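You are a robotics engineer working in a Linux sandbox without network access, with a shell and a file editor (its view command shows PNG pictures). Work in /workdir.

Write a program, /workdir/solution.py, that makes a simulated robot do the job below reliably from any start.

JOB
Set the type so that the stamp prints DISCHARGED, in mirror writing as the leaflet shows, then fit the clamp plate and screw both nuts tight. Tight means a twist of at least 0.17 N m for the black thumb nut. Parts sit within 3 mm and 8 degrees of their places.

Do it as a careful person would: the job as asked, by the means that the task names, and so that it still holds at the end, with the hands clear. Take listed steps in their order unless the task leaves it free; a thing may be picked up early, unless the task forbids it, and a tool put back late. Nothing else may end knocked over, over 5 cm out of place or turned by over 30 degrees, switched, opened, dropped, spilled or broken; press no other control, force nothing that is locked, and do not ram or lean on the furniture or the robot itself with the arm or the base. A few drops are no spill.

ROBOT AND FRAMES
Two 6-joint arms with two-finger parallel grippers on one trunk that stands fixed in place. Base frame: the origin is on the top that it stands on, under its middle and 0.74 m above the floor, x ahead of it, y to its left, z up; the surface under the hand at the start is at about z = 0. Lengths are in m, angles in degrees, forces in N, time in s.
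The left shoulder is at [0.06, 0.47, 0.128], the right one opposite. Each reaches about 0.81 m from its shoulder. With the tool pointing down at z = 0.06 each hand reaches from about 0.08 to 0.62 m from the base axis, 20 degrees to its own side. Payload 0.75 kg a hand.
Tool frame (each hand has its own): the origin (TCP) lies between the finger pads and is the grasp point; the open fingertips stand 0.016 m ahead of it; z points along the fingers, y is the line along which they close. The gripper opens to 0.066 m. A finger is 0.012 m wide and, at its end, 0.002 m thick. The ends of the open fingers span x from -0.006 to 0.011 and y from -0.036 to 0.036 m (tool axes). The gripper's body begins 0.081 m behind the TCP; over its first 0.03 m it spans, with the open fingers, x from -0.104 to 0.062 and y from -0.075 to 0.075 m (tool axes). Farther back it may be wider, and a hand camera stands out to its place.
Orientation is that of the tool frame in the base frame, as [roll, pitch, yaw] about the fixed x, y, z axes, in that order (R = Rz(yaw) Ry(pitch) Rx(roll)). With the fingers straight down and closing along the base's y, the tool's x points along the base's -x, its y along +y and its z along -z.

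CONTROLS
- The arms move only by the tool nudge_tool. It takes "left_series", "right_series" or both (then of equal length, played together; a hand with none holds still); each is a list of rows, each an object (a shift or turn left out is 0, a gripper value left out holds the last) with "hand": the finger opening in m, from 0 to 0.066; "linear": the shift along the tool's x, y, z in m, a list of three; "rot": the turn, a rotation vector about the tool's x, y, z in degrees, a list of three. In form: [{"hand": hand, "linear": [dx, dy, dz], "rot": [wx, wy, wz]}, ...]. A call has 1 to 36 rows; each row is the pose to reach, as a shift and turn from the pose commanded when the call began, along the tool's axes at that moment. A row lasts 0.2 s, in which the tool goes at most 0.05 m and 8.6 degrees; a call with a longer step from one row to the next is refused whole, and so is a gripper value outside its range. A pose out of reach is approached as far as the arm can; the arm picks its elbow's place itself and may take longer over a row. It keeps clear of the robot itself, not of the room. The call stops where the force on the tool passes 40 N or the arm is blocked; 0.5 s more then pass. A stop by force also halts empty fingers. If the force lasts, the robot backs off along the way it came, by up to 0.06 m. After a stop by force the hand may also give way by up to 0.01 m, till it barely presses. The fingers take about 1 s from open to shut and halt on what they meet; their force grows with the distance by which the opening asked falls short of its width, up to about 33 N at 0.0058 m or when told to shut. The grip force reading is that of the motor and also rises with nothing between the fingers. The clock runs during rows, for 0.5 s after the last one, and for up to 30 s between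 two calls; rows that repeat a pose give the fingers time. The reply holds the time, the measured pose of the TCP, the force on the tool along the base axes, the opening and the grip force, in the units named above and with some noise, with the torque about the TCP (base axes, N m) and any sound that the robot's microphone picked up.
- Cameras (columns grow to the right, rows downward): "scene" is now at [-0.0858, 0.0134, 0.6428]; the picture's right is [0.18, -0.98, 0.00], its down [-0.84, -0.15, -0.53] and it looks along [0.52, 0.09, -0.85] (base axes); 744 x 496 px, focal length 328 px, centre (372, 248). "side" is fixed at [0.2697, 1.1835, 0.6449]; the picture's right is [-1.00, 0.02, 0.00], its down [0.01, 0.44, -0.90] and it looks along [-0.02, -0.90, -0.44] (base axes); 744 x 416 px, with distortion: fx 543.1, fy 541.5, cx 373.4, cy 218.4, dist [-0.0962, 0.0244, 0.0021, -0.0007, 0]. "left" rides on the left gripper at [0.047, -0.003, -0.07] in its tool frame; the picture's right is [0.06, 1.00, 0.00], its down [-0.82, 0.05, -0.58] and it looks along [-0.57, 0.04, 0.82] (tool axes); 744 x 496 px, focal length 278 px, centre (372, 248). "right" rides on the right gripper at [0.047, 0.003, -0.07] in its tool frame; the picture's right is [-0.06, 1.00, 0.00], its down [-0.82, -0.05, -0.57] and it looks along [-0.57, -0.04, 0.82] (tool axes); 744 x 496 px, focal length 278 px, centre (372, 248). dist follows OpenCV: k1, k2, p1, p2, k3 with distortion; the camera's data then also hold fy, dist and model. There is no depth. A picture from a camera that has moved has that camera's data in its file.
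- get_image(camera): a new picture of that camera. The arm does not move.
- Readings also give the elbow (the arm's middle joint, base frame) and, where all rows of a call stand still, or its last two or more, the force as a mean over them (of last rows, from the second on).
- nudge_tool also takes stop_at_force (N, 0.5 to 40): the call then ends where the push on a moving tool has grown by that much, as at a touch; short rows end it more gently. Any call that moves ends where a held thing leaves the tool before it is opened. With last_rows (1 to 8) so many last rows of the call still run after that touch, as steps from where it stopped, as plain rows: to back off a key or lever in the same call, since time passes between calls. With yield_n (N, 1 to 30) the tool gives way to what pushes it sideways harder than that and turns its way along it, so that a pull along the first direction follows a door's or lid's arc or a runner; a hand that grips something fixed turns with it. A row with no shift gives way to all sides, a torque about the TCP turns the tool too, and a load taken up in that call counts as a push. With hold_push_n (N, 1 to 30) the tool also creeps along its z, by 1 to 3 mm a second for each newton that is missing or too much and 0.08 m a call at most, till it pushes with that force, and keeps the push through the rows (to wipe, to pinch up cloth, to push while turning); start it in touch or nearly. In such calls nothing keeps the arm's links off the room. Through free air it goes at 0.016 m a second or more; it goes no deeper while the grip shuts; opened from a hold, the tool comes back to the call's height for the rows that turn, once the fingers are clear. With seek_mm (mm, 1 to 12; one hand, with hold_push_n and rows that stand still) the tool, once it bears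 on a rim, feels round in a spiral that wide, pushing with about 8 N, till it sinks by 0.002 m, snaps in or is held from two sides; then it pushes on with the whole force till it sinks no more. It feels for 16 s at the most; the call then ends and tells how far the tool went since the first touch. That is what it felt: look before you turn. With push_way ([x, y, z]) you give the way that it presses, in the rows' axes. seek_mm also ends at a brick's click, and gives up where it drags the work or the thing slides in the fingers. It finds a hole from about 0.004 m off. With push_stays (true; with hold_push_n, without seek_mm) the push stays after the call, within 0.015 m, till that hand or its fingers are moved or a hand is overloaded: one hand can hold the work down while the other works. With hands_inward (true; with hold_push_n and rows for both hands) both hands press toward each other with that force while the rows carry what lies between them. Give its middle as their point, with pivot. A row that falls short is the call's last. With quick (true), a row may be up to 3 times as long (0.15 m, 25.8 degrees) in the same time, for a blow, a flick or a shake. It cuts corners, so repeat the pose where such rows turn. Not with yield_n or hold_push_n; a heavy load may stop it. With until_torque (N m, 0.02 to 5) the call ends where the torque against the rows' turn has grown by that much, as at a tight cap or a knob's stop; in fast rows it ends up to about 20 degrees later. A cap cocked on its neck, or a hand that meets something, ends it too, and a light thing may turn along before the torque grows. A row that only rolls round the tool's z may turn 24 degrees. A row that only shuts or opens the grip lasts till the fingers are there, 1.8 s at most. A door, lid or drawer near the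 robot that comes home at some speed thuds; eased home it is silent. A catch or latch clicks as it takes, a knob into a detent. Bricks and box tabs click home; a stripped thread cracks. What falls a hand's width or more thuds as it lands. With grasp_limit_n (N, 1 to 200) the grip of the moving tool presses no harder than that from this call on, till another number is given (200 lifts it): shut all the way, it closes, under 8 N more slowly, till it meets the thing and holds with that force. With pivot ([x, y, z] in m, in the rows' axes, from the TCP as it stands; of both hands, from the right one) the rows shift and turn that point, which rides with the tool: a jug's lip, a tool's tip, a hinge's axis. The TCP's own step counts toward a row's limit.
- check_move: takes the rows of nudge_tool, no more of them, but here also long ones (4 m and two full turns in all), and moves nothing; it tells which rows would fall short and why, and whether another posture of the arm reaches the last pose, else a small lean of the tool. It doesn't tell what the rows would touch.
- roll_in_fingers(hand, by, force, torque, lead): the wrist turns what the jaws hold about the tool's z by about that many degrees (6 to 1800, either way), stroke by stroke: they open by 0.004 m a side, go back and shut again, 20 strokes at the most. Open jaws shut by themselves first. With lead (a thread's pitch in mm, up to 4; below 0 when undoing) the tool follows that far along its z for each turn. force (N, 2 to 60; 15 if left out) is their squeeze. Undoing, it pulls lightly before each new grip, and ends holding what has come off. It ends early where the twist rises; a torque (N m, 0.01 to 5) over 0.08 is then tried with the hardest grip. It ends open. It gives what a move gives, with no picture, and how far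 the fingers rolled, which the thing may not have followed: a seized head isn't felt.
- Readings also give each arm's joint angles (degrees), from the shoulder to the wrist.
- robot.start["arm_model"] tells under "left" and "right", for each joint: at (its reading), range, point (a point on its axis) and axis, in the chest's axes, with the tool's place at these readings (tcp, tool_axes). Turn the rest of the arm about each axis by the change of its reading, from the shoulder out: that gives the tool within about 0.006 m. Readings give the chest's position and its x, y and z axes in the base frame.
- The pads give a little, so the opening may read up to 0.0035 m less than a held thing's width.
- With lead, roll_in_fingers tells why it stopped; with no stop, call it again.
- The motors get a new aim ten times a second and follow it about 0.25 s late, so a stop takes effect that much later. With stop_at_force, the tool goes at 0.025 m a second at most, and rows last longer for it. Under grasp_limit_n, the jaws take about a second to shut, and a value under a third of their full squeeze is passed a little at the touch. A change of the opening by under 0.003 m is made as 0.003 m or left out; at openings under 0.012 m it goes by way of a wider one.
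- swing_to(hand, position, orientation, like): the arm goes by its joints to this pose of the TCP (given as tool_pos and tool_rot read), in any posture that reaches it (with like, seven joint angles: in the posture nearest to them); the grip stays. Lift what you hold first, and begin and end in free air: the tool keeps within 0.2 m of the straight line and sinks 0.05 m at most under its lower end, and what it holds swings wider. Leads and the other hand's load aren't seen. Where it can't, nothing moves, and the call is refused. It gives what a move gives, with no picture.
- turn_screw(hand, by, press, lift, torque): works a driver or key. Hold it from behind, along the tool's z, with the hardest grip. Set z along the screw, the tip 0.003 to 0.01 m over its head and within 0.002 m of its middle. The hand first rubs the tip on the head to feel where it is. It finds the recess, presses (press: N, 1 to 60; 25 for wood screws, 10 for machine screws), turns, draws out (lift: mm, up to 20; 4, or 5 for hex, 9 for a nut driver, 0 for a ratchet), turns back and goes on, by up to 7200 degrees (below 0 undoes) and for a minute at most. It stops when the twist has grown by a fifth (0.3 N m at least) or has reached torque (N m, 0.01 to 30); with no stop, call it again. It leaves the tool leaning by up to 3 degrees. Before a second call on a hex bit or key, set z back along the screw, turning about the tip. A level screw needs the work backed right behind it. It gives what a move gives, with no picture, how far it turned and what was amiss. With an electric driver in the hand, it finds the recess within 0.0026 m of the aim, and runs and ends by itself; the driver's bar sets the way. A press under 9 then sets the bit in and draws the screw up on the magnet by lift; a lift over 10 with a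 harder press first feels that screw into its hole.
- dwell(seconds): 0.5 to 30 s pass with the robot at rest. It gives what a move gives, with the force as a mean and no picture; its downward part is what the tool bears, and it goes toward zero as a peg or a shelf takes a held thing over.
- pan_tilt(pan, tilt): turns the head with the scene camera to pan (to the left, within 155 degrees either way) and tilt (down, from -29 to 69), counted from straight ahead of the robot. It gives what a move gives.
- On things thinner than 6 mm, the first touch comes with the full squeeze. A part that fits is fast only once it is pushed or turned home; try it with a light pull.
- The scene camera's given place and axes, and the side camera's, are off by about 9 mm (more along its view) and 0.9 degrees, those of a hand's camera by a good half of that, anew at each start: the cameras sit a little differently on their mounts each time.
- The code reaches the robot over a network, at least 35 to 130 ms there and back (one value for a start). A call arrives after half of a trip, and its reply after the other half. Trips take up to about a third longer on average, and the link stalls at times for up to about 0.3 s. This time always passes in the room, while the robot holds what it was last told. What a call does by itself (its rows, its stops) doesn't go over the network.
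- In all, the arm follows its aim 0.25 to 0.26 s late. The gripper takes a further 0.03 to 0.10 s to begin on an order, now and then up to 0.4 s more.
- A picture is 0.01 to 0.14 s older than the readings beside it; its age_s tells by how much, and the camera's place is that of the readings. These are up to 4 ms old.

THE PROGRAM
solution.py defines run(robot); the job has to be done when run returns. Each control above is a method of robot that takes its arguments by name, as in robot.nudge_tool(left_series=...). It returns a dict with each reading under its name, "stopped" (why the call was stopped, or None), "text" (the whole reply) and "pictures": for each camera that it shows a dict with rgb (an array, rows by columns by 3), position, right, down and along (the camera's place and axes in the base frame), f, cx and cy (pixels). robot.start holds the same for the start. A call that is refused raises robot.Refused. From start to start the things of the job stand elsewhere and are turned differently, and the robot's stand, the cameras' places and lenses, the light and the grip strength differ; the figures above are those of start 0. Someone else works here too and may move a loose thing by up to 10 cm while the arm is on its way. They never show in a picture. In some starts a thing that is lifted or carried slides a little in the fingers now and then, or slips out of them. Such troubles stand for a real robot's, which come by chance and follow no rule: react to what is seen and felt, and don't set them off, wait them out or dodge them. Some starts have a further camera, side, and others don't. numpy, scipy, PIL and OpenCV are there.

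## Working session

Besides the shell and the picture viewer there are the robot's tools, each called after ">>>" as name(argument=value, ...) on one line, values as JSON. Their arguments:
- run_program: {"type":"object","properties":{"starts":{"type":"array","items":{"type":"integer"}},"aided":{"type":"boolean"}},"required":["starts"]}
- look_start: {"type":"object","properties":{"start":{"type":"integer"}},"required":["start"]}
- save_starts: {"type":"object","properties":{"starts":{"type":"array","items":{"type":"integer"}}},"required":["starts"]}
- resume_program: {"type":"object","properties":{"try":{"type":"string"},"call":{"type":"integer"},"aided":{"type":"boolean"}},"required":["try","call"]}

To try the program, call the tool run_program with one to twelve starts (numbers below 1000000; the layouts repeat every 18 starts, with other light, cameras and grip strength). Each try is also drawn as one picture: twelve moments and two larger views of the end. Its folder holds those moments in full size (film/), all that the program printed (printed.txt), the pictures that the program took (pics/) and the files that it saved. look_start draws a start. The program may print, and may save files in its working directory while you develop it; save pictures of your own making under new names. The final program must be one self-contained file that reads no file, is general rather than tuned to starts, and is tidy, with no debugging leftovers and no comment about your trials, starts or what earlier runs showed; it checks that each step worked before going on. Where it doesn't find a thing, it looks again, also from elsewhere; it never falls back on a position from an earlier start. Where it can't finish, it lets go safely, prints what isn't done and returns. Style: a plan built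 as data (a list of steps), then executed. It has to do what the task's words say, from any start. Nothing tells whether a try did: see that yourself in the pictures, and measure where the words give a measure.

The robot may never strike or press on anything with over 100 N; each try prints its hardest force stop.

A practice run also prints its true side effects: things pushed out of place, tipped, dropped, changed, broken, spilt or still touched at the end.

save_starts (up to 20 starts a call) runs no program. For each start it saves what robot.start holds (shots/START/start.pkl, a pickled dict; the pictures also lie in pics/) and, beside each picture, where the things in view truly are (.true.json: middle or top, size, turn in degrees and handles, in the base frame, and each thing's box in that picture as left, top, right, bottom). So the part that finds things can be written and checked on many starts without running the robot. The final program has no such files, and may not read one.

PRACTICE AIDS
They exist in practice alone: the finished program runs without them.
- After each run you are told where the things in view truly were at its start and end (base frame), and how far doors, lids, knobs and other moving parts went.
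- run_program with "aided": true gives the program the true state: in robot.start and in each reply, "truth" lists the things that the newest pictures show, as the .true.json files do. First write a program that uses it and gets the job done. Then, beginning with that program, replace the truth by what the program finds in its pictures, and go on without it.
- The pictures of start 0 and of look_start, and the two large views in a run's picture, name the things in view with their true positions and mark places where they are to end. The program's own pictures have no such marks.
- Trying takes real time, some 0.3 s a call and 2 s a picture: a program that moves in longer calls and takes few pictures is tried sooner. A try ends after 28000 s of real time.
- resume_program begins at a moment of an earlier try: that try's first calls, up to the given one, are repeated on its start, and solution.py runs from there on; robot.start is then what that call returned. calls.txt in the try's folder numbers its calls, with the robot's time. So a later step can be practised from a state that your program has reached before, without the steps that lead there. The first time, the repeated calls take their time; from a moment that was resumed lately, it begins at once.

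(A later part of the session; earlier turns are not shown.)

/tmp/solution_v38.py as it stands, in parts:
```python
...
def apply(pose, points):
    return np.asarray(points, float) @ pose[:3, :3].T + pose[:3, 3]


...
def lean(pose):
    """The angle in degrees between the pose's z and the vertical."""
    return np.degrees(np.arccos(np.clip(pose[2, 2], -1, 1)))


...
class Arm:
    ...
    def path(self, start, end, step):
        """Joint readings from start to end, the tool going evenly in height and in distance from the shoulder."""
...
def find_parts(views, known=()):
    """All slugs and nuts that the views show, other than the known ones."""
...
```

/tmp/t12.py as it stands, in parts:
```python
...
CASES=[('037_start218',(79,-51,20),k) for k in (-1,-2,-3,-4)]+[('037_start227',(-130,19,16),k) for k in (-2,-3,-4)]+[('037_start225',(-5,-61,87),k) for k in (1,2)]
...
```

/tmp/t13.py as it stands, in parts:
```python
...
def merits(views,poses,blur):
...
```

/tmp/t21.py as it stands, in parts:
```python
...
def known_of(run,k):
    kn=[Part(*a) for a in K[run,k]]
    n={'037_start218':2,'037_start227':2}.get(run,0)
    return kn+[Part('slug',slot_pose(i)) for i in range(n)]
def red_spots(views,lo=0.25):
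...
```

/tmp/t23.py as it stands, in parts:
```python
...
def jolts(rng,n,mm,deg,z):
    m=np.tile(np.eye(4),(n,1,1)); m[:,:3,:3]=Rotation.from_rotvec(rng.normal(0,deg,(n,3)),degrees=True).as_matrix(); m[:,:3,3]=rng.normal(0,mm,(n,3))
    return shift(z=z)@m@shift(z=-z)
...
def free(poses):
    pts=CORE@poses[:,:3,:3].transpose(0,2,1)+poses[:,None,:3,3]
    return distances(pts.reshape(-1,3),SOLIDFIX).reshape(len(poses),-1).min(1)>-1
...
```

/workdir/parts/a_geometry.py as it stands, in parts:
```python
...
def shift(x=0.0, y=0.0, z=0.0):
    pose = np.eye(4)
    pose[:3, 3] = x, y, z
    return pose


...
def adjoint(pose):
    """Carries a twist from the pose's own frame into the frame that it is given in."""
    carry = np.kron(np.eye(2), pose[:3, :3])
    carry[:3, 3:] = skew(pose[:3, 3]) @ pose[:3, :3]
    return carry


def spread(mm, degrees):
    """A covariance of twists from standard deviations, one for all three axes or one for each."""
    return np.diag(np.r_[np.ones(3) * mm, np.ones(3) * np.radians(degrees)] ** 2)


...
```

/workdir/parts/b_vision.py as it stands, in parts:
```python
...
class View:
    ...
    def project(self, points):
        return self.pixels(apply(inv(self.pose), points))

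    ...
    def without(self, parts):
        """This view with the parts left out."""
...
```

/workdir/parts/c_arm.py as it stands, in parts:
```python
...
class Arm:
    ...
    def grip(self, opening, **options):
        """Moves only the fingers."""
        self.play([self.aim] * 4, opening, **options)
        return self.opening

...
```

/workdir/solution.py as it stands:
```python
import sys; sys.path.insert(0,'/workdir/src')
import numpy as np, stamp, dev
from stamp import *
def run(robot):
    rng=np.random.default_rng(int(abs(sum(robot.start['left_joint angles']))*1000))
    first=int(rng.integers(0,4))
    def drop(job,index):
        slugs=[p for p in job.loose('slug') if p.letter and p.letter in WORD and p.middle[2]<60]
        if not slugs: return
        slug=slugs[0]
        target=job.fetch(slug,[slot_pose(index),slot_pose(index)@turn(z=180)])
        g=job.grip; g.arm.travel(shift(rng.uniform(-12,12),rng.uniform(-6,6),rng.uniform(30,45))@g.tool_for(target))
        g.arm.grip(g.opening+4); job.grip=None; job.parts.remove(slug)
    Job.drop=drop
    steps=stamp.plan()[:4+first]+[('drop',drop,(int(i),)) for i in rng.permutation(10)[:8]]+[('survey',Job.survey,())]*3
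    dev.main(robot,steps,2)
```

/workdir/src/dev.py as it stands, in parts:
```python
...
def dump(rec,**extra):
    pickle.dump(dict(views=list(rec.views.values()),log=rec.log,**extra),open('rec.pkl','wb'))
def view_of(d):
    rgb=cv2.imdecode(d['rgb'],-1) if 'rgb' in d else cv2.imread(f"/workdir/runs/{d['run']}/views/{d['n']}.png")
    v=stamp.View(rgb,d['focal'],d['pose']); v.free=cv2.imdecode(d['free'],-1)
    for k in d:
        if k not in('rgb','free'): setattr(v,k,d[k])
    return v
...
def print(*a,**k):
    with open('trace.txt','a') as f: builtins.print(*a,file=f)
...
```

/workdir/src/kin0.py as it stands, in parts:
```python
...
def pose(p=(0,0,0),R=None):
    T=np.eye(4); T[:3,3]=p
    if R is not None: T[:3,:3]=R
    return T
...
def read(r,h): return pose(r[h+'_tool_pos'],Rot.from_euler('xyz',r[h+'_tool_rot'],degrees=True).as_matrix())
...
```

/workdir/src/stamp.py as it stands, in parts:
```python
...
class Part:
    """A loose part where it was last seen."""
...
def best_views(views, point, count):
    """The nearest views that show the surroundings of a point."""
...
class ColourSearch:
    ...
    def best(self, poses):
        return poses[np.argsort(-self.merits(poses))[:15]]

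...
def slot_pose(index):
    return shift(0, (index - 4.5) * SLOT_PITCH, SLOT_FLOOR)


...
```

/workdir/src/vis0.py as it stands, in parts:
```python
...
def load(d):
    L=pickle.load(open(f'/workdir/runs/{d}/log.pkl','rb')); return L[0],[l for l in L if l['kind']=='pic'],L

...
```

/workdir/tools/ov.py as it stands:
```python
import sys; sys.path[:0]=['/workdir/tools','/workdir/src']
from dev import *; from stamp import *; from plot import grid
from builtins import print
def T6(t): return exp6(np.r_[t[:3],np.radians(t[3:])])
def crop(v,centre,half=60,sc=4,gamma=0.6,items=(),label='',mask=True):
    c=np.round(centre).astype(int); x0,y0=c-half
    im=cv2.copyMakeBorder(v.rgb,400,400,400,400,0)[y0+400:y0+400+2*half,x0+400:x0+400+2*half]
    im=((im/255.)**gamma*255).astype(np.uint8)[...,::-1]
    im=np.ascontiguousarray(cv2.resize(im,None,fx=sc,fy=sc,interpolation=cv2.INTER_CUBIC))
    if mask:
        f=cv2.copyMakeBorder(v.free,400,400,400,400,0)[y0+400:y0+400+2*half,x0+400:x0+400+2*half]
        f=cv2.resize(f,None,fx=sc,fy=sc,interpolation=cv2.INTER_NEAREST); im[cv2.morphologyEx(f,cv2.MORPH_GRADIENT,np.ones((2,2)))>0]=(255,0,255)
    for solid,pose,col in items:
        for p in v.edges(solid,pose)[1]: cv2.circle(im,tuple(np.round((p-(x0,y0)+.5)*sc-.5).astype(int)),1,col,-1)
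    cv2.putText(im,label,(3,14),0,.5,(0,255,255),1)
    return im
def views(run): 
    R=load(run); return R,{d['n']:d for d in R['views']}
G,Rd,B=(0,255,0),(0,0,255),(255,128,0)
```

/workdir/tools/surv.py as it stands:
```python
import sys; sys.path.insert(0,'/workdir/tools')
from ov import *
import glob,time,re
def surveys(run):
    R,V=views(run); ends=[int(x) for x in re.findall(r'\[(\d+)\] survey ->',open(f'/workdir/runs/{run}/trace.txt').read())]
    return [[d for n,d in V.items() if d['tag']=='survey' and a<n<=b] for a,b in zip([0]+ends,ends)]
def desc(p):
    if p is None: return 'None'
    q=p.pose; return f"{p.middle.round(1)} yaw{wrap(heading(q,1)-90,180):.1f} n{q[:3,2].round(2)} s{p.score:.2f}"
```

>>> run_program(starts=[272,275,278,280,283,286], aided=true)

```text
start 272: the program ran to its end; ended at 780 s after 420 calls; force stops 0; side effects: none; picture: runs/039_start272/film.png
truly, at the start (base frame, m): letter d slug middle [0.163, -0.24, 0.025], turned -175.0 degrees; letter i slug middle [0.278, 0.3, 0.025], turned 131.0 degrees; letter s slug middle [0.159, -0.297, 0.025], turned -159.0 degrees; letter c slug middle [0.28, 0.26, 0.025], turned -100.0 degrees; letter h slug middle [0.119, -0.023, 0.025], turned -126.0 degrees; letter a slug middle [0.257, -0.266, 0.025], turned 46.0 degrees; letter r slug middle [0.312, 0.342, 0.025], turned 176.0 degrees; letter g slug middle [0.132, -0.085, 0.025], turned 73.0 degrees; letter e slug middle [0.087, 0.297, 0.025], turned 57.0 degrees; letter d slug middle [0.088, -0.273, 0.025], turned -175.0 degrees; brass clamp plate middle [0.295, 0.025, 0.021], turned -90.0 degrees; black thumb nut middle [0.116, 0.089, 0.016], turned -71.0 degrees; black thumb nut middle [0.261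, -0.194, 0.016], turned -158.0 degrees; letter n slug middle [0.23, -0.155, 0.025], turned -90.0 degrees; stamp holder middle [0.185, 0.025, 0.053], turned -90.0 degrees; stamp leaflet middle [0.445, 0.025, 0.133], turned -90.0 degrees
truly, at the end (base frame, m): letter d slug middle [0.177, 0.066, 0.096], turned -90.0 degrees; letter i slug middle [0.185, -0.022, 0.087], turned 90.0 degrees; letter s slug middle [0.185, -0.009, 0.087], turned 90.0 degrees; letter c slug middle [0.246, 0.025, 0.016], turned -51.0 degrees; letter h slug middle [0.005, -0.157, 0.006], turned -69.0 degrees; letter a slug middle [0.213, 0.03, 0.025], turned -176.0 degrees; letter r slug middle [0.193, 0.016, 0.086], turned -180.0 degrees; letter g slug middle [0.129, -0.103, 0.016], turned -99.0 degrees; letter e slug middle [0.082, -0.032, 0.016], turned 149.0 degrees; letter d slug middle [0.185, -0.036, 0.087], turned -90.0 degrees; brass clamp plate middle [0.295, 0.025, 0.021], turned -90.0 degrees; black thumb nut middle [0.116, 0.089, 0.016], turned -71.0 degrees; black thumb nut middle [0.261, -0.194, 0.016], turned -158.0 degrees; letter n slug middle [0.23, -0.155, 0.025], turned -90.0 degrees; letter t slug middle [0.13, 0.205, 0.025], turned -90.0 degrees; stamp holder middle [0.185, 0.025, 0.053], turned -90.0 degrees
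drop: a slug is not where it was

start 275: the program ran to its end; ended at 611 s after 346 calls; force stops 0; side effects: none; picture: runs/039_start275/film.png
truly, at the start (base frame, m): letter d slug middle [0.147, -0.291, 0.025], turned 88.0 degrees; letter i slug middle [0.175, 0.247, 0.025], turned 101.0 degrees; letter s slug middle [0.33, -0.307, 0.025], turned 36.0 degrees; letter c slug middle [0.163, 0.289, 0.025], turned 134.0 degrees; letter h slug middle [0.145, 0.113, 0.025], turned 138.0 degrees; letter a slug middle [0.245, -0.383, 0.006], turned 135.0 degrees; letter r slug middle [0.102, 0.258, 0.025], turned 29.0 degrees; letter g slug middle [0.125, -0.046, 0.025], turned -43.0 degrees; letter e slug middle [0.305, 0.286, 0.025], turned -80.0 degrees; letter d slug middle [0.282, -0.308, 0.025], turned 109.0 degrees; brass clamp plate middle [0.295, -0.025, 0.021], turned -90.0 degrees; black thumb nut middle [0.254, 0.186, 0.016], turned 16.0 degrees; black thumb nut middle [0.3, -0.215, 0.016], turned -90.0 degrees; stamp holder middle [0.185, -0.025, 0.053], turned -90.0 degrees; stamp leaflet middle [0.445, -0.025, 0.133], turned -90.0 degrees; stamp board middle [0.205, -0.025, 0.032], turned -90.0 degrees
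truly, at the end (base frame, m): letter d slug middle [0.185, -0.014, 0.086], turned 71.0 degrees; letter i slug middle [0.185, -0.072, 0.087], turned 90.0 degrees; letter s slug middle [0.185, -0.059, 0.087], turned -90.0 degrees; letter c slug middle [0.244, 0.013, 0.02], turned -30.0 degrees; letter h slug middle [0.176, 0.019, 0.086], turned 0.0 degrees; letter a slug middle [0.245, -0.383, 0.006], turned 135.0 degrees; letter r slug middle [-0.197, -0.09, 0.006], turned -15.0 degrees; letter g slug middle [0.255, -0.075, 0.019], turned -164.0 degrees; letter e slug middle [0.27, 0.166, 0.016], turned -28.0 degrees; letter d slug middle [0.185, -0.086, 0.087], turned -90.0 degrees; brass clamp plate middle [0.295, -0.025, 0.021], turned -90.0 degrees; black thumb nut middle [0.254, 0.186, 0.016], turned 15.0 degrees; black thumb nut middle [0.3, -0.215, 0.016], turned -90.0 degrees; letter t slug middle [0.13, 0.155, 0.025], turned -90.0 degrees; letter n slug middle [0.23, -0.205, 0.025], turned -90.0 degrees

start 278: the program ran to its end; ended at 473 s after 254 calls; force stops 0; side effects: none; picture: runs/039_start278/film.png
truly, at the start (base frame, m): letter d slug middle [0.406, -0.253, 0.01], turned 163.0 degrees; letter i slug middle [0.244, 0.325, 0.006], turned -59.0 degrees; letter s slug middle [0.322, -0.278, 0.025], turned -165.0 degrees; letter c slug middle [0.177, 0.296, 0.016], turned -104.0 degrees; letter h slug middle [0.261, 0.125, 0.025], turned -104.0 degrees; letter a slug middle [0.353, -0.293, 0.025], turned 24.0 degrees; letter r slug middle [0.34, 0.229, 0.025], turned 34.0 degrees; letter g slug middle [0.336, -0.16, 0.025], turned -124.0 degrees; letter e slug middle [0.249, 0.201, 0.025], turned -34.0 degrees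; letter d slug middle [0.229, -0.272, 0.025], turned -91.0 degrees; brass clamp plate middle [0.345, -0.025, 0.021], turned -90.0 degrees; black thumb nut middle [0.159, 0.09, 0.016], turned -117.0 degrees; black thumb nut middle [0.297, -0.023, 0.016], turned -153.0 degrees; letter n slug middle [0.28, -0.205, 0.025], turned -90.0 degrees; stamp holder middle [0.235, -0.025, 0.053], turned -90.0 degrees; stamp leaflet middle [0.495, -0.025, 0.133], turned -90.0 degrees
truly, at the end (base frame, m): letter d slug middle [0.406, -0.253, 0.01], turned 163.0 degrees; letter i slug middle [0.244, 0.325, 0.006], turned -59.0 degrees; letter s slug middle [0.225, -0.025, 0.086], turned -1.0 degrees; letter c slug middle [0.177, 0.296, 0.016], turned -110.0 degrees; letter h slug middle [0.17, 0.001, 0.016], turned -169.0 degrees; letter a slug middle [0.28, -0.02, 0.022], turned -173.0 degrees; letter r slug middle [0.278, -0.083, 0.016], turned 137.0 degrees; letter g slug middle [0.235, -0.052, 0.088], turned 90.0 degrees; letter e slug middle [0.242, -0.072, 0.087], turned -90.0 degrees; letter d slug middle [0.235, -0.086, 0.087], turned -90.0 degrees; brass clamp plate middle [0.345, -0.025, 0.021], turned -90.0 degrees; black thumb nut middle [0.159, 0.09, 0.016], turned -117.0 degrees; black thumb nut middle [0.304, -0.02, 0.016], turned -169.0 degrees; letter n slug middle [0.28, -0.205, 0.025], turned -90.0 degrees; letter t slug middle [0.18, 0.155, 0.025], turned -90.0 degrees

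start 280: the program ran to its end; ended at 578 s after 324 calls; force stops 0; side effects: none; picture: runs/039_start280/film.png
truly, at the start (base frame, m): letter d slug middle [0.313, -0.232, 0.025], turned -56.0 degrees; letter i slug middle [0.268, 0.249, 0.025], turned 0.0 degrees; letter s slug middle [0.248, -0.291, 0.025], turned 111.0 degrees; letter c slug middle [0.185, 0.284, 0.025], turned -58.0 degrees; letter h slug middle [0.123, 0.058, 0.025], turned -78.0 degrees; letter a slug middle [0.32, -0.339, 0.006], turned -128.0 degrees; letter r slug middle [0.165, 0.247, 0.025], turned -116.0 degrees; letter g slug middle [0.135, -0.087, 0.025], turned 26.0 degrees; letter e slug middle [0.298, 0.333, 0.025], turned 9.0 degrees; letter d slug middle [0.336, -0.272, 0.025], turned -4.0 degrees; brass clamp plate middle [0.295, 0.025, 0.021], turned -90.0 degrees; black thumb nut middle [0.238, 0.087, 0.016], turned -167.0 degrees; black thumb nut middle [0.274, -0.138, 0.016], turned -124.0 degrees; stamp leaflet middle [0.447, 0.009, 0.133], turned -90.0 degrees; letter n slug middle [0.23, -0.155, 0.025], turned -90.0 degrees; stamp holder middle [0.185, 0.025, 0.053], turned -90.0 degrees
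truly, at the end (base frame, m): letter d slug middle [0.052, 0.052, 0.006], turned -129.0 degrees; letter i slug middle [0.175, 0.021, 0.086], turned 1.0 degrees; letter s slug middle [0.293, -0.004, 0.025], turned -178.0 degrees; letter c slug middle [0.194, 0.105, 0.087], turned -110.0 degrees; letter h slug middle [0.001, 0.113, 0.006], turned -64.0 degrees; letter a slug middle [0.32, -0.339, 0.006], turned -128.0 degrees; letter r slug middle [0.19, -0.05, 0.084], turned -98.0 degrees; letter g slug middle [0.234, 0.118, 0.02], turned -106.0 degrees; letter e slug middle [0.3, 0.282, 0.02], turned 21.0 degrees; letter d slug middle [0.185, 0.07, 0.086], turned -67.0 degrees; brass clamp plate middle [0.295, 0.025, 0.021], turned -90.0 degrees; black thumb nut middle [0.242, 0.084, 0.016], turned -178.0 degrees; black thumb nut middle [0.274, -0.138, 0.016], turned -124.0 degrees; letter t slug middle [0.13, 0.205, 0.025], turned -90.0 degrees; letter n slug middle [0.23, -0.155, 0.025], turned -90.0 degrees
drop: the left arm did not get through: stopped in row 12 (left hand): the held thing left the tool; the commanded pose is now the measured one

start 283: the program ran to its end; ended at 763 s after 420 calls; force stops 0; side effects: none; picture: runs/039_start283/film.png
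truly, at the start (base frame, m): letter d slug middle [0.301, -0.207, 0.025], turned -147.0 degrees; letter i slug middle [0.23, 0.344, 0.025], turned -74.0 degrees; letter s slug middle [0.264, -0.331, 0.006], turned 131.0 degrees; letter c slug middle [0.273, 0.333, 0.025], turned 29.0 degrees; letter h slug middle [0.258, 0.223, 0.025], turned -70.0 degrees; letter a slug middle [0.326, -0.242, 0.025], turned -106.0 degrees; letter r slug middle [0.367, 0.324, 0.006], turned -150.0 degrees; letter g slug middle [0.11, -0.177, 0.025], turned 170.0 degrees; letter e slug middle [0.127, 0.351, 0.025], turned -178.0 degrees; letter d slug middle [0.156, -0.295, 0.025], turned 96.0 degrees; brass clamp plate middle [0.295, 0.025, 0.021], turned -90.0 degrees; black thumb nut middle [0.111, 0.031, 0.016], turned 101.0 degrees; black thumb nut middle [0.247, -0.051, 0.016], turned 21.0 degrees; stamp leaflet middle [0.445, 0.025, 0.133], turned -90.0 degrees; letter n slug middle [0.23, -0.155, 0.025], turned -90.0 degrees; stamp holder middle [0.185, 0.025, 0.053], turned -90.0 degrees
truly, at the end (base frame, m): letter d slug middle [0.185, -0.036, 0.087], turned -90.0 degrees; letter i slug middle [0.185, -0.022, 0.087], turned -90.0 degrees; letter s slug middle [0.185, -0.009, 0.087], turned -90.0 degrees; letter c slug middle [0.219, -0.033, 0.02], turned 61.0 degrees; letter h slug middle [0.261, -0.014, 0.025], turned -129.0 degrees; letter a slug middle [0.178, -0.023, 0.016], turned -130.0 degrees; letter r slug middle [-0.045, 0.124, 0.006], turned -68.0 degrees; letter g slug middle [0.184, 0.078, 0.086], turned -116.0 degrees; letter e slug middle [0.17, 0.076, 0.016], turned -2.0 degrees; letter d slug middle [0.179, 0.076, 0.107], turned -90.0 degrees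; brass clamp plate middle [0.295, 0.025, 0.021], turned -90.0 degrees; black thumb nut middle [0.098, 0.031, 0.016], turned 102.0 degrees; black thumb nut middle [0.248, -0.052, 0.016], turned 20.0 degrees; letter n slug middle [0.23, -0.155, 0.025], turned -90.0 degrees; letter t slug middle [0.13, 0.205, 0.025], turned -90.0 degrees

start 286: the program ran to its end; ended at 485 s after 254 calls; force stops 0; side effects: none; picture: runs/039_start286/film.png
truly, at the start (base frame, m): letter d slug middle [0.323, -0.202, 0.025], turned 52.0 degrees; letter i slug middle [0.149, 0.354, 0.025], turned 133.0 degrees; letter s slug middle [0.264, -0.276, 0.025], turned -159.0 degrees; letter c slug middle [0.261, 0.38, 0.006], turned -59.0 degrees; letter h slug middle [0.194, 0.211, 0.025], turned 149.0 degrees; letter a slug middle [0.205, -0.275, 0.025], turned -135.0 degrees; letter r slug middle [0.135, 0.291, 0.025], turned 39.0 degrees; letter g slug middle [0.219, 0.166, 0.025], turned -76.0 degrees; letter e slug middle [0.089, 0.317, 0.025], turned -61.0 degrees; letter d slug middle [0.109, -0.25, 0.025], turned -3.0 degrees; brass clamp plate middle [0.295, 0.025, 0.021], turned -90.0 degrees; black thumb nut middle [0.126, 0.141, 0.016], turned -118.0 degrees; black thumb nut middle [0.179, -0.121, 0.016], turned 101.0 degrees; stamp leaflet middle [0.445, 0.025, 0.133], turned -90.0 degrees; stamp holder middle [0.185, 0.025, 0.053], turned -90.0 degrees; letter n slug middle [0.23, -0.155, 0.025], turned -90.0 degrees
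truly, at the end (base frame, m): letter d slug middle [0.192, 0.056, 0.086], turned -179.0 degrees; letter i slug middle [0.24, -0.087, 0.016], turned 108.0 degrees; letter s slug middle [0.038, 0.056, 0.006], turned 73.0 degrees; letter c slug middle [0.261, 0.38, 0.006], turned -59.0 degrees; letter h slug middle [0.251, 0.009, 0.02], turned 44.0 degrees; letter a slug middle [0.192, 0.019, 0.088], turned 90.0 degrees; letter r slug middle [0.185, 0.101, 0.086], turned 36.0 degrees; letter g slug middle [0.219, 0.166, 0.025], turned -76.0 degrees; letter e slug middle [0.185, -0.002, 0.087], turned -89.0 degrees; letter d slug middle [0.039, 0.086, 0.006], turned -19.0 degrees; brass clamp plate middle [0.295, 0.025, 0.021], turned -90.0 degrees; black thumb nut middle [0.126, 0.144, 0.016], turned -117.0 degrees; black thumb nut middle [0.179, -0.121, 0.016], turned 101.0 degrees; letter n slug middle [0.23, -0.155, 0.025], turned -90.0 degrees; letter t slug middle [0.13, 0.205, 0.025], turned -90.0 degrees
```

```bash
cd /workdir; cp /tmp/solution_v38.py solution.py; cat > /tmp/d39.py <<'E'
import sys; sys.path[:0]=['/workdir/tools','/tmp']
from surv import *
import pickle
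END={272:((185,25),"D177,66,96 I185,-22,87 S185,-9,87 C246,25,16 H5,-157,6 A213,30,25 R193,16,86 G129,-103,16 E82,-32,16 D185,-36,87"),
275:((185,-25),"D185,-14,86 I185,-72,87 S185,-59,87 C244,13,20 H176,19,86 A245,-383,6 R-197,-90,6 G255,-75,19 E270,166,16 D185,-86,87"),
278:((235,-25),"D406,-253,10 I244,325,6 S225,-25,86 C177,296,16 H170,1,16 A280,-20,22 R278,-83,16 G235,-52,88 E242,-72,87 D235,-86,87"),
280:((185,25),"D52,52,6 I175,21,86 S293,-4,25 C194,105,87 H1,113,6 A320,-339,6 R190,-50,84 G234,118,20 E300,282,20 D185,70,86"),
283:((185,25),"D185,-36,87 I185,-22,87 S185,-9,87 C219,-33,20 H261,-14,25 A178,-23,16 R-45,124,6 G184,78,86 E170,76,16 D179,76,107"),
286:((185,25),"D192,56,86 I240,-87,16 S38,56,6 C261,380,6 H251,9,20 A192,19,88 R185,101,86 G219,166,25 E185,-2,87 D39,86,6")}
def truth(s):
    H,t=END[s]; return [(w[0],np.array(w[1:].split(','),float)-(*H,0)) for w in t.split()]+[('N',np.array([45,-180,25.])),('T',np.array([-55,180,25.]))]
def sv(s,k): return [view_of(d) for d in surveys(f'039_start{s}')[k]]
def mid(p): return apply(p.pose,(0,0,15))
if __name__=='__main__':
  for s in list(END)[int(sys.argv[1])::2]:
    F={k:find_parts(sv(s,k)) for k in (-3,-2,-1)}
    pickle.dump({k:[(q.kind,q.pose,q.letter,q.score) for q in f] for k,f in F.items()},open(f'/tmp/f39_{s}.pkl','wb'))
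    out=f'{s}'
    for L,p in truth(s):
        r=[min((q for q in F[k] if q.kind=='slug'),key=lambda q:norm(mid(q)-p)) for k in F]; d=[norm(mid(q)-p) for q in r]
        if max(d)>2.5: out+=f"\n  {L}{p.astype(int).tolist()} "+' '.join('--' if e>12 else f"d{e:.0f}/ln{lean(q.pose):.0f}/s{q.score:.2f}" for e,q in zip(d,r))
    out+='\n  false '+str([(k,q.kind,mid(q).round().astype(int).tolist(),round(float(q.score),2)) for k in F for q in F[k] if q.kind=='slug' and all(norm(mid(q)-p)>12 for _,p in truth(s))])+' nuts '+str([sum(q.kind=='nut' for q in F[k]) for k in F])
    print(out,flush=True)
E
(OMP_NUM_THREADS=1 python /tmp/d39.py 0 > /tmp/o0 & OMP_NUM_THREADS=1 python /tmp/d39.py 1 >/tmp/o1; wait) 2>&1; cat /tmp/o0 /tmp/o1
```

```text
272
  I[0, -47, 87] -- d1/ln0/s0.72 --
  A[28, 5, 25] d1/ln0/s0.82 -- --
  R[8, -9, 86] -- -- d1/ln90/s0.53
  false [] nuts [2, 2, 2]
278
  H[-65, 26, 16] d1/ln90/s0.83 -- d1/ln90/s0.77
  A[45, 5, 22] -- -- --
  G[0, -27, 88] -- -- --
  E[7, -47, 87] -- -- --
  false [] nuts [2, 2, 2]
283
  I[0, -47, 87] -- -- --
  C[34, -58, 20] -- d0/ln99/s0.62 d0/ln99/s0.58
  H[76, -39, 25] -- -- --
  A[-7, -48, 16] -- -- --
  R[-230, 99, 6] d1/ln90/s0.70 -- d1/ln90/s0.69
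  G[-1, 53, 86] -- -- --
  E[-15, 51, 16] -- -- --
  D[-6, 51, 107] -- -- --
  false [] nuts [2, 2, 2]
275
  I[0, -47, 87] d1/ln1/s0.82 d1/ln1/s0.76 --
  C[59, 38, 20] -- d0/ln99/s0.80 d0/ln99/s0.79
  R[-382, -65, 6] -- -- --
  G[70, -50, 19] -- d3/ln90/s0.58 d3/ln90/s0.53
  false [] nuts [2, 2, 2]
280
  C[9, 80, 87] -- -- --
  R[5, -75, 84] -- -- --
  false [] nuts [2, 2, 1]
286
  D[7, 31, 86] d1/ln90/s0.52 -- d1/ln90/s0.52
  A[7, -6, 88] -- -- --
  R[0, 76, 86] -- -- --
  E[0, -27, 87] -- -- d9/ln1/s0.61
  false [] nuts [2, 2, 2]
```

```bash
cd /workdir; cat > /tmp/t25.py <<'E'
import sys; sys.path[:0]=['/workdir/tools','/tmp']
from surv import *
import pickle,os
for f in sorted(glob.glob('/workdir/runs/0[1-3]*/printed.txt')):
    run=f.split('/')[-2]
    if 'left the tool' not in open(f).read() or not os.path.exists(f'/workdir/runs/{run}/rec.pkl'): continue
    R=load(run); log=R['log']
    try: job=pickle.load(open(sorted(glob.glob(f'/workdir/runs/{run}/state_*.pkl'))[0],'rb'))
    except Exception as e: print(run,e); continue
    out=''
    for i,(n,name,kw,r) in enumerate(log):
        if 'left the tool' in (r.get('stopped') or ''):
            side='left' if '(left hand)' in r['stopped'] else 'right'; b=job.arms[side].base
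            P=lambda r: apply(b,1e3*np.array(r[side+'_tool_pos']))
            j=i-1
            while side+'_tool_pos' not in log[j][3] or log[j][3][side+'_gripper_force']>8: j-=1
            g=next(l[3] for l in log[j+1:] if side+'_tool_pos' in l[3])
            out+=f" | w{g[side+'_gripper_width']*1e3:.0f} {P(g).round().astype(int).tolist()}->{P(r).round().astype(int).tolist()} {r['t']-g['t']:.0f}s"
    print(run,out)
E
OMP_NUM_THREADS=1 python /tmp/t25.py
cat > /tmp/t26.py <<'E'
import sys; sys.path[:0]=['/workdir/tools','/tmp']
from d39 import *
HARD=[(278,(45,5,22)),(278,(0,-27,88)),(278,(7,-47,87)),(283,(76,-39,25)),(283,(-7,-48,16)),(283,(-15,51,16)),(280,(9,80,87)),(280,(5,-75,84)),(286,(7,-6,88)),(286,(0,76,86)),(286,(0,-27,87)),(272,(28,5,25))]
if __name__=='__main__':
  tiles=[]
  for s,p in HARD:
    vs=sv(s,-3)+sv(s,-2)+sv(s,-1); p=np.array(p,float); row=[]
    for v in best_views(vs,p,3):
        c=v.project(p[None])[0]; w=int(60*278/norm(v.pose[:3,3]-p)); row.append(cv2.resize(cv2.getRectSubPix(v.rgb,(w,w),tuple(map(float,c))),(170,170),interpolation=cv2.INTER_CUBIC))
    row+=[np.zeros((170,170,3),np.uint8)]*(3-len(row)); t=np.hstack(row); cv2.putText(t,f'{s} {p}',(2,12),0,.45,(0,0,255),1); tiles.append(t)
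  cv2.imwrite('v/stray.png',np.vstack([np.hstack(tiles[i:i+2]) for i in range(0,12,2)])[...,::-1])
E
OMP_NUM_THREADS=1 python /tmp/t26.py
```

```text
021_start13  | w15 [193, 308, 14]->[135, 268, 124] 10s
021_start8  | w0 [-17, 298, 150]->[-17, 298, 150] 0s
027_start13  | w15 [87, 316, 41]->[88, 315, 75] 2s | w15 [-79, -206, 42]->[-78, -205, 76] 2s | w0 [116, 4, 62]->[116, 4, 62] 0s
029_start34  | w38 [108, -7, 33]->[2, 134, 174] 50s | w38 [17, 185, 33]->[7, 33, 156] 13s
031_start133  | w15 [-17, -275, 42]->[-3, -216, 147] 4s
033_start202  | w15 [78, -227, 46]->[78, -228, 147] 3s | w15 [-90, -74, 45]->[-87, -71, 152] 3s | w15 [-2, 273, 45]->[13, 210, 152] 6s
033_start204  | w38 [5, -13, 110]->[3, -11, 134] 1s
039_start280  | w15 [115, 312, 43]->[106, 176, 151] 5s
```

View /workdir/v/stray.png

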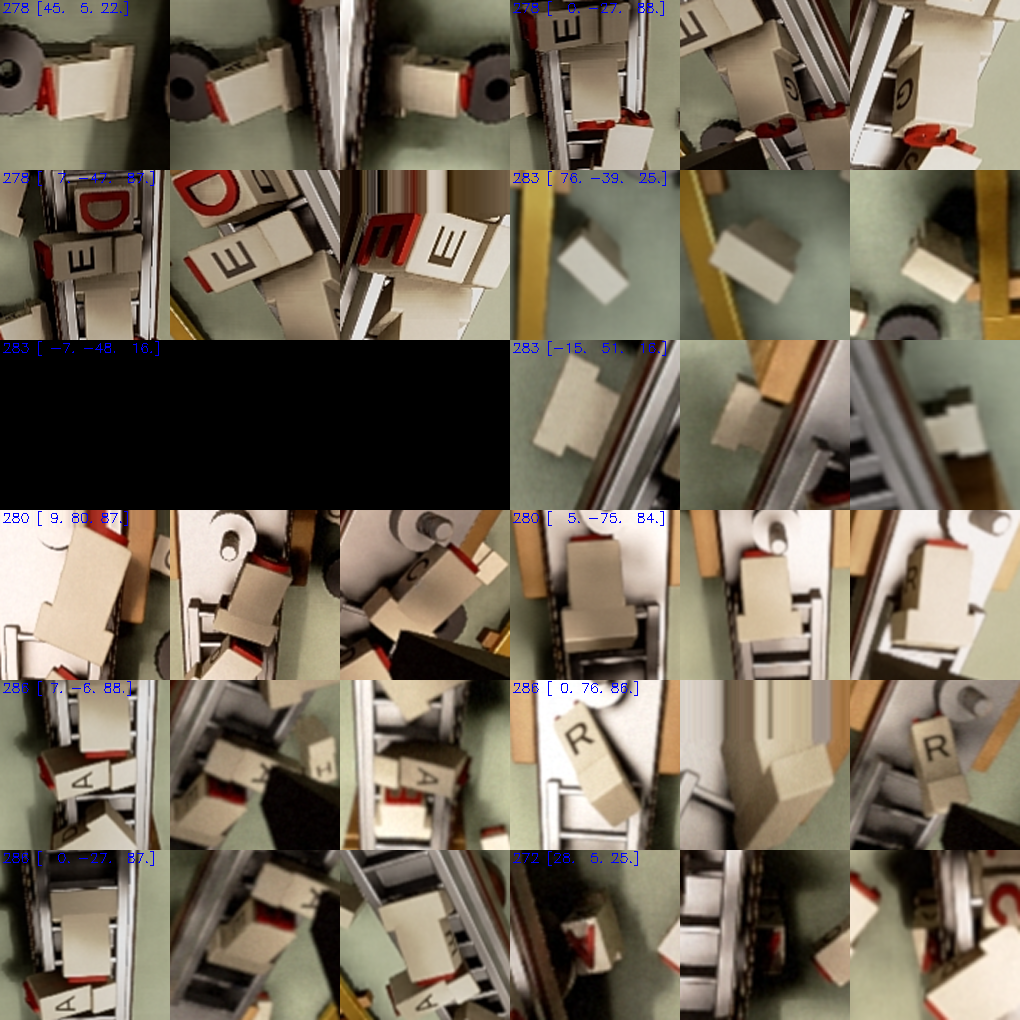

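```bash
cd /workdir
cat > /tmp/t27.py <<'E'
import sys; sys.path[:0]=['/workdir/tools','/tmp']
from d39 import *
from t21 import red_spots,known_of,CASES
from t23 import jolts,free
from t13 import merits
SETS=[]
for s,ps in {278:[(45,5,22),(0,-27,88),(7,-47,87)],283:[(76,-39,25),(-1,53,86),(-15,51,16),(-6,51,107)],280:[(9,80,87),(5,-75,84)],286:[(7,-6,88),(0,76,86),(0,-27,87),(7,31,86)],272:[(8,-9,86)],275:[(70,-50,19)]}.items():
    for k in (-3,-2,-1): SETS.append((f'039_start{s}',k,ps))
SETS+=[(r,k,[p]) for r,p,k in CASES if '227' not in r]
def load_set(run,k,ps):
    if run[:3]=='039':
        s=int(run[-3:]); known=[Part(*a[:3]) for a in pickle.load(open(f'/tmp/f39_{s}.pkl','rb'))[k]]
        known=[q for q in known if all(norm(mid(q)-p)>12 for p in ps)]+[Part('slug',slot_pose(i)) for i in range({272:3,275:3,278:1,283:3}.get(s,0))]
    else: known=known_of(run,k)
    return [view_of(d) for d in surveys(run)[k]],known
def search(vs,spot,rng,N=4000,nv=5,pop=80,kids=10):
    views=best_views(vs,spot,nv)
    if len(views)<2: return None
    poses=shift(*spot)@shift(z=-29)@jolts(rng,N,2.5,200,29); poses=poses[free(poses)]
    if len(poses)<pop: return None
    poses=poses[np.argsort(-merits(views,poses,2))[:pop]]
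    for scale in np.geomspace(1,.2,12):
        J=jolts(rng,kids,2*scale,10*scale,18); J[0]=np.eye(4)
        c=(poses[:,None]@J).reshape(-1,4,4)
        m=(merits(views,c,2 if scale>.5 else 1)*free(c)*(norm(c[:,:3,3]+29*c[:,:3,2]-spot,axis=1)<9)).reshape(pop,kids)
        poses=c.reshape(pop,kids,4,4)[np.arange(pop),m.argmax(1)]
    c=adjoint(shift(z=14)); best=None
    for g in poses[np.argsort(-m.max(1))[:8]]:
        p=Part('slug',g); p.pose,p.score,_=fit([(SLUG,v) for v in views],p.pose,c@spread(2,8)@c.T,((5,2),(3,1),(3,.6)))
        if best is None or p.score>best.score: best=p
    best.m=merits(views,best.pose[None],1)[0]; return best
if __name__=='__main__':
  for run,k,ps in SETS[int(sys.argv[1])::2]:
    t0=time.process_time(); rng=np.random.default_rng(0); raw,known=load_set(run,k,ps); vs=[v.without(known) for v in raw]
    R=red_spots(vs)[:10]; F=[search(vs,q,rng) for s,q in R]; F=sorted(filter(None,F),key=lambda f:-f.score)
    out=''
    for p in ps:
        f=next((f for f in F if norm(mid(f)-p)<3),None)
        out+=f" {'R' if any(norm(q-p)<19 for _,q in R) else '-'}"+(f"[ln{lean(f.pose):.0f} s{f.score:.2f} m{f.m:.2f}]" if f else '[]')
    bad=[f for f in F if all(norm(mid(f)-p)>3 for p in ps)][:2]
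    print(run[-3:],k,f'{time.process_time()-t0:.0f}s',out,'bad',' '.join(f"{mid(f).round().astype(int).tolist()} s{f.score:.2f} m{f.m:.2f}" for f in bad),flush=True)
E
(OMP_NUM_THREADS=1 python /tmp/t27.py 0 & OMP_NUM_THREADS=1 python /tmp/t27.py 1; wait) 2>&1 | sort
```

```text
218 -1 7s  R[ln96 s0.65 m0.30] bad [27, 111, 76] s0.44 m0.19 [135, 327, 19] s0.36 m0.09
218 -2 7s  R[ln96 s0.67 m0.22] bad [140, 328, 23] s0.35 m0.10 [-14, -104, 79] s0.32 m0.06
218 -3 7s  R[ln95 s0.69 m0.27] bad [14, 118, 66] s0.42 m0.09 [14, -116, 64] s0.42 m0.11
218 -4 7s  R[ln96 s0.65 m0.30] bad [29, 113, 79] s0.46 m0.18 [128, 332, 26] s0.37 m0.07
225 1 8s  R[ln72 s0.55 m0.20] bad [-20, -51, 90] s0.39 m0.13 [-16, -111, 85] s0.38 m0.12
225 2 6s  -[] bad [19, -118, 77] s0.36 m0.09 [17, 119, 67] s0.32 m0.09
272 -1 7s  R[ln90 s0.66 m0.18] bad [-18, -108, 87] s0.40 m0.14 [-13, 123, 75] s0.32 m0.07
272 -2 9s  R[ln90 s0.54 m0.15] bad [27, 5, 26] s0.45 m0.13 [13, 106, 80] s0.37 m0.09
272 -3 7s  R[ln89 s0.55 m0.12] bad [23, 34, 92] s0.42 m0.09 [28, 109, 77] s0.41 m0.20
275 -1 9s  R[ln94 s0.67 m0.31] bad [5, -112, 76] s0.41 m0.07 [14, 115, 83] s0.41 m0.14
275 -2 8s  R[ln92 s0.68 m0.30] bad [27, 110, 75] s0.41 m0.16 [15, -123, 76] s0.37 m0.08
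275 -3 5s  R[ln95 s0.62 m0.28] bad [-13, 122, 69] s0.35 m0.08 [87, 333, 17] s0.34 m0.10
278 -1 7s  -[] R[] R[ln65 s0.58 m0.10] bad [3, 3, 92] s0.64 m0.14 [14, 117, 65] s0.46 m0.14
278 -2 6s  R[ln61 s0.69 m0.25] R[ln52 s0.56 m0.14] R[] bad [27, -108, 75] s0.53 m0.24 [24, -29, 94] s0.52 m0.12
278 -3 7s  -[] R[ln54 s0.59 m0.11] -[] bad [-16, 118, 66] s0.35 m0.09 [88, 335, 18] s0.31 m0.11
280 -1 6s  R[ln89 s0.61 m0.20] -[] bad [85, 333, 16] s0.34 m0.11 [-14, -107, 86] s0.31 m0.08
280 -2 8s  R[ln88 s0.62 m0.24] R[ln119 s0.64 m0.25] bad [11, 104, 81] s0.36 m0.07 [10, 104, 84] s0.35 m0.08
280 -3 6s  R[ln90 s0.57 m0.15] R[ln120 s0.54 m0.23] bad [29, 117, 81] s0.34 m0.15 [18, 112, 88] s0.32 m0.09
283 -1 7s  -[] R[ln91 s0.43 m0.15] -[] R[] bad [5, 60, 80] s0.37 m0.13 [-7, 110, 74] s0.36 m0.11
283 -2 9s  -[] R[ln90 s0.50 m0.18] -[] -[] bad [27, 116, 77] s0.42 m0.14 [196, 22, 47] s0.40 m0.10
283 -3 6s  -[] R[ln92 s0.36 m0.13] -[] -[] bad [-10, 38, 87] s0.34 m0.06 [-4, 68, 91] s0.31 m0.07
286 -1 9s  R[ln67 s0.51 m0.19] -[] R[] R[ln91 s0.55 m0.23] bad [0, -28, 94] s0.57 m0.16 [14, -116, 64] s0.42 m0.12
286 -2 8s  R[ln70 s0.50 m0.14] -[] R[ln66 s0.44 m0.14] R[ln91 s0.52 m0.19] bad [25, -25, 87] s0.37 m0.14 [22, 58, 91] s0.33 m0.10
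286 -3 6s  R[] R[ln126 s0.62 m0.21] R[ln66 s0.52 m0.20] R[ln89 s0.52 m0.18] bad [-27, -105, 76] s0.43 m0.17 [36, 69, 26] s0.29 m0.11
```

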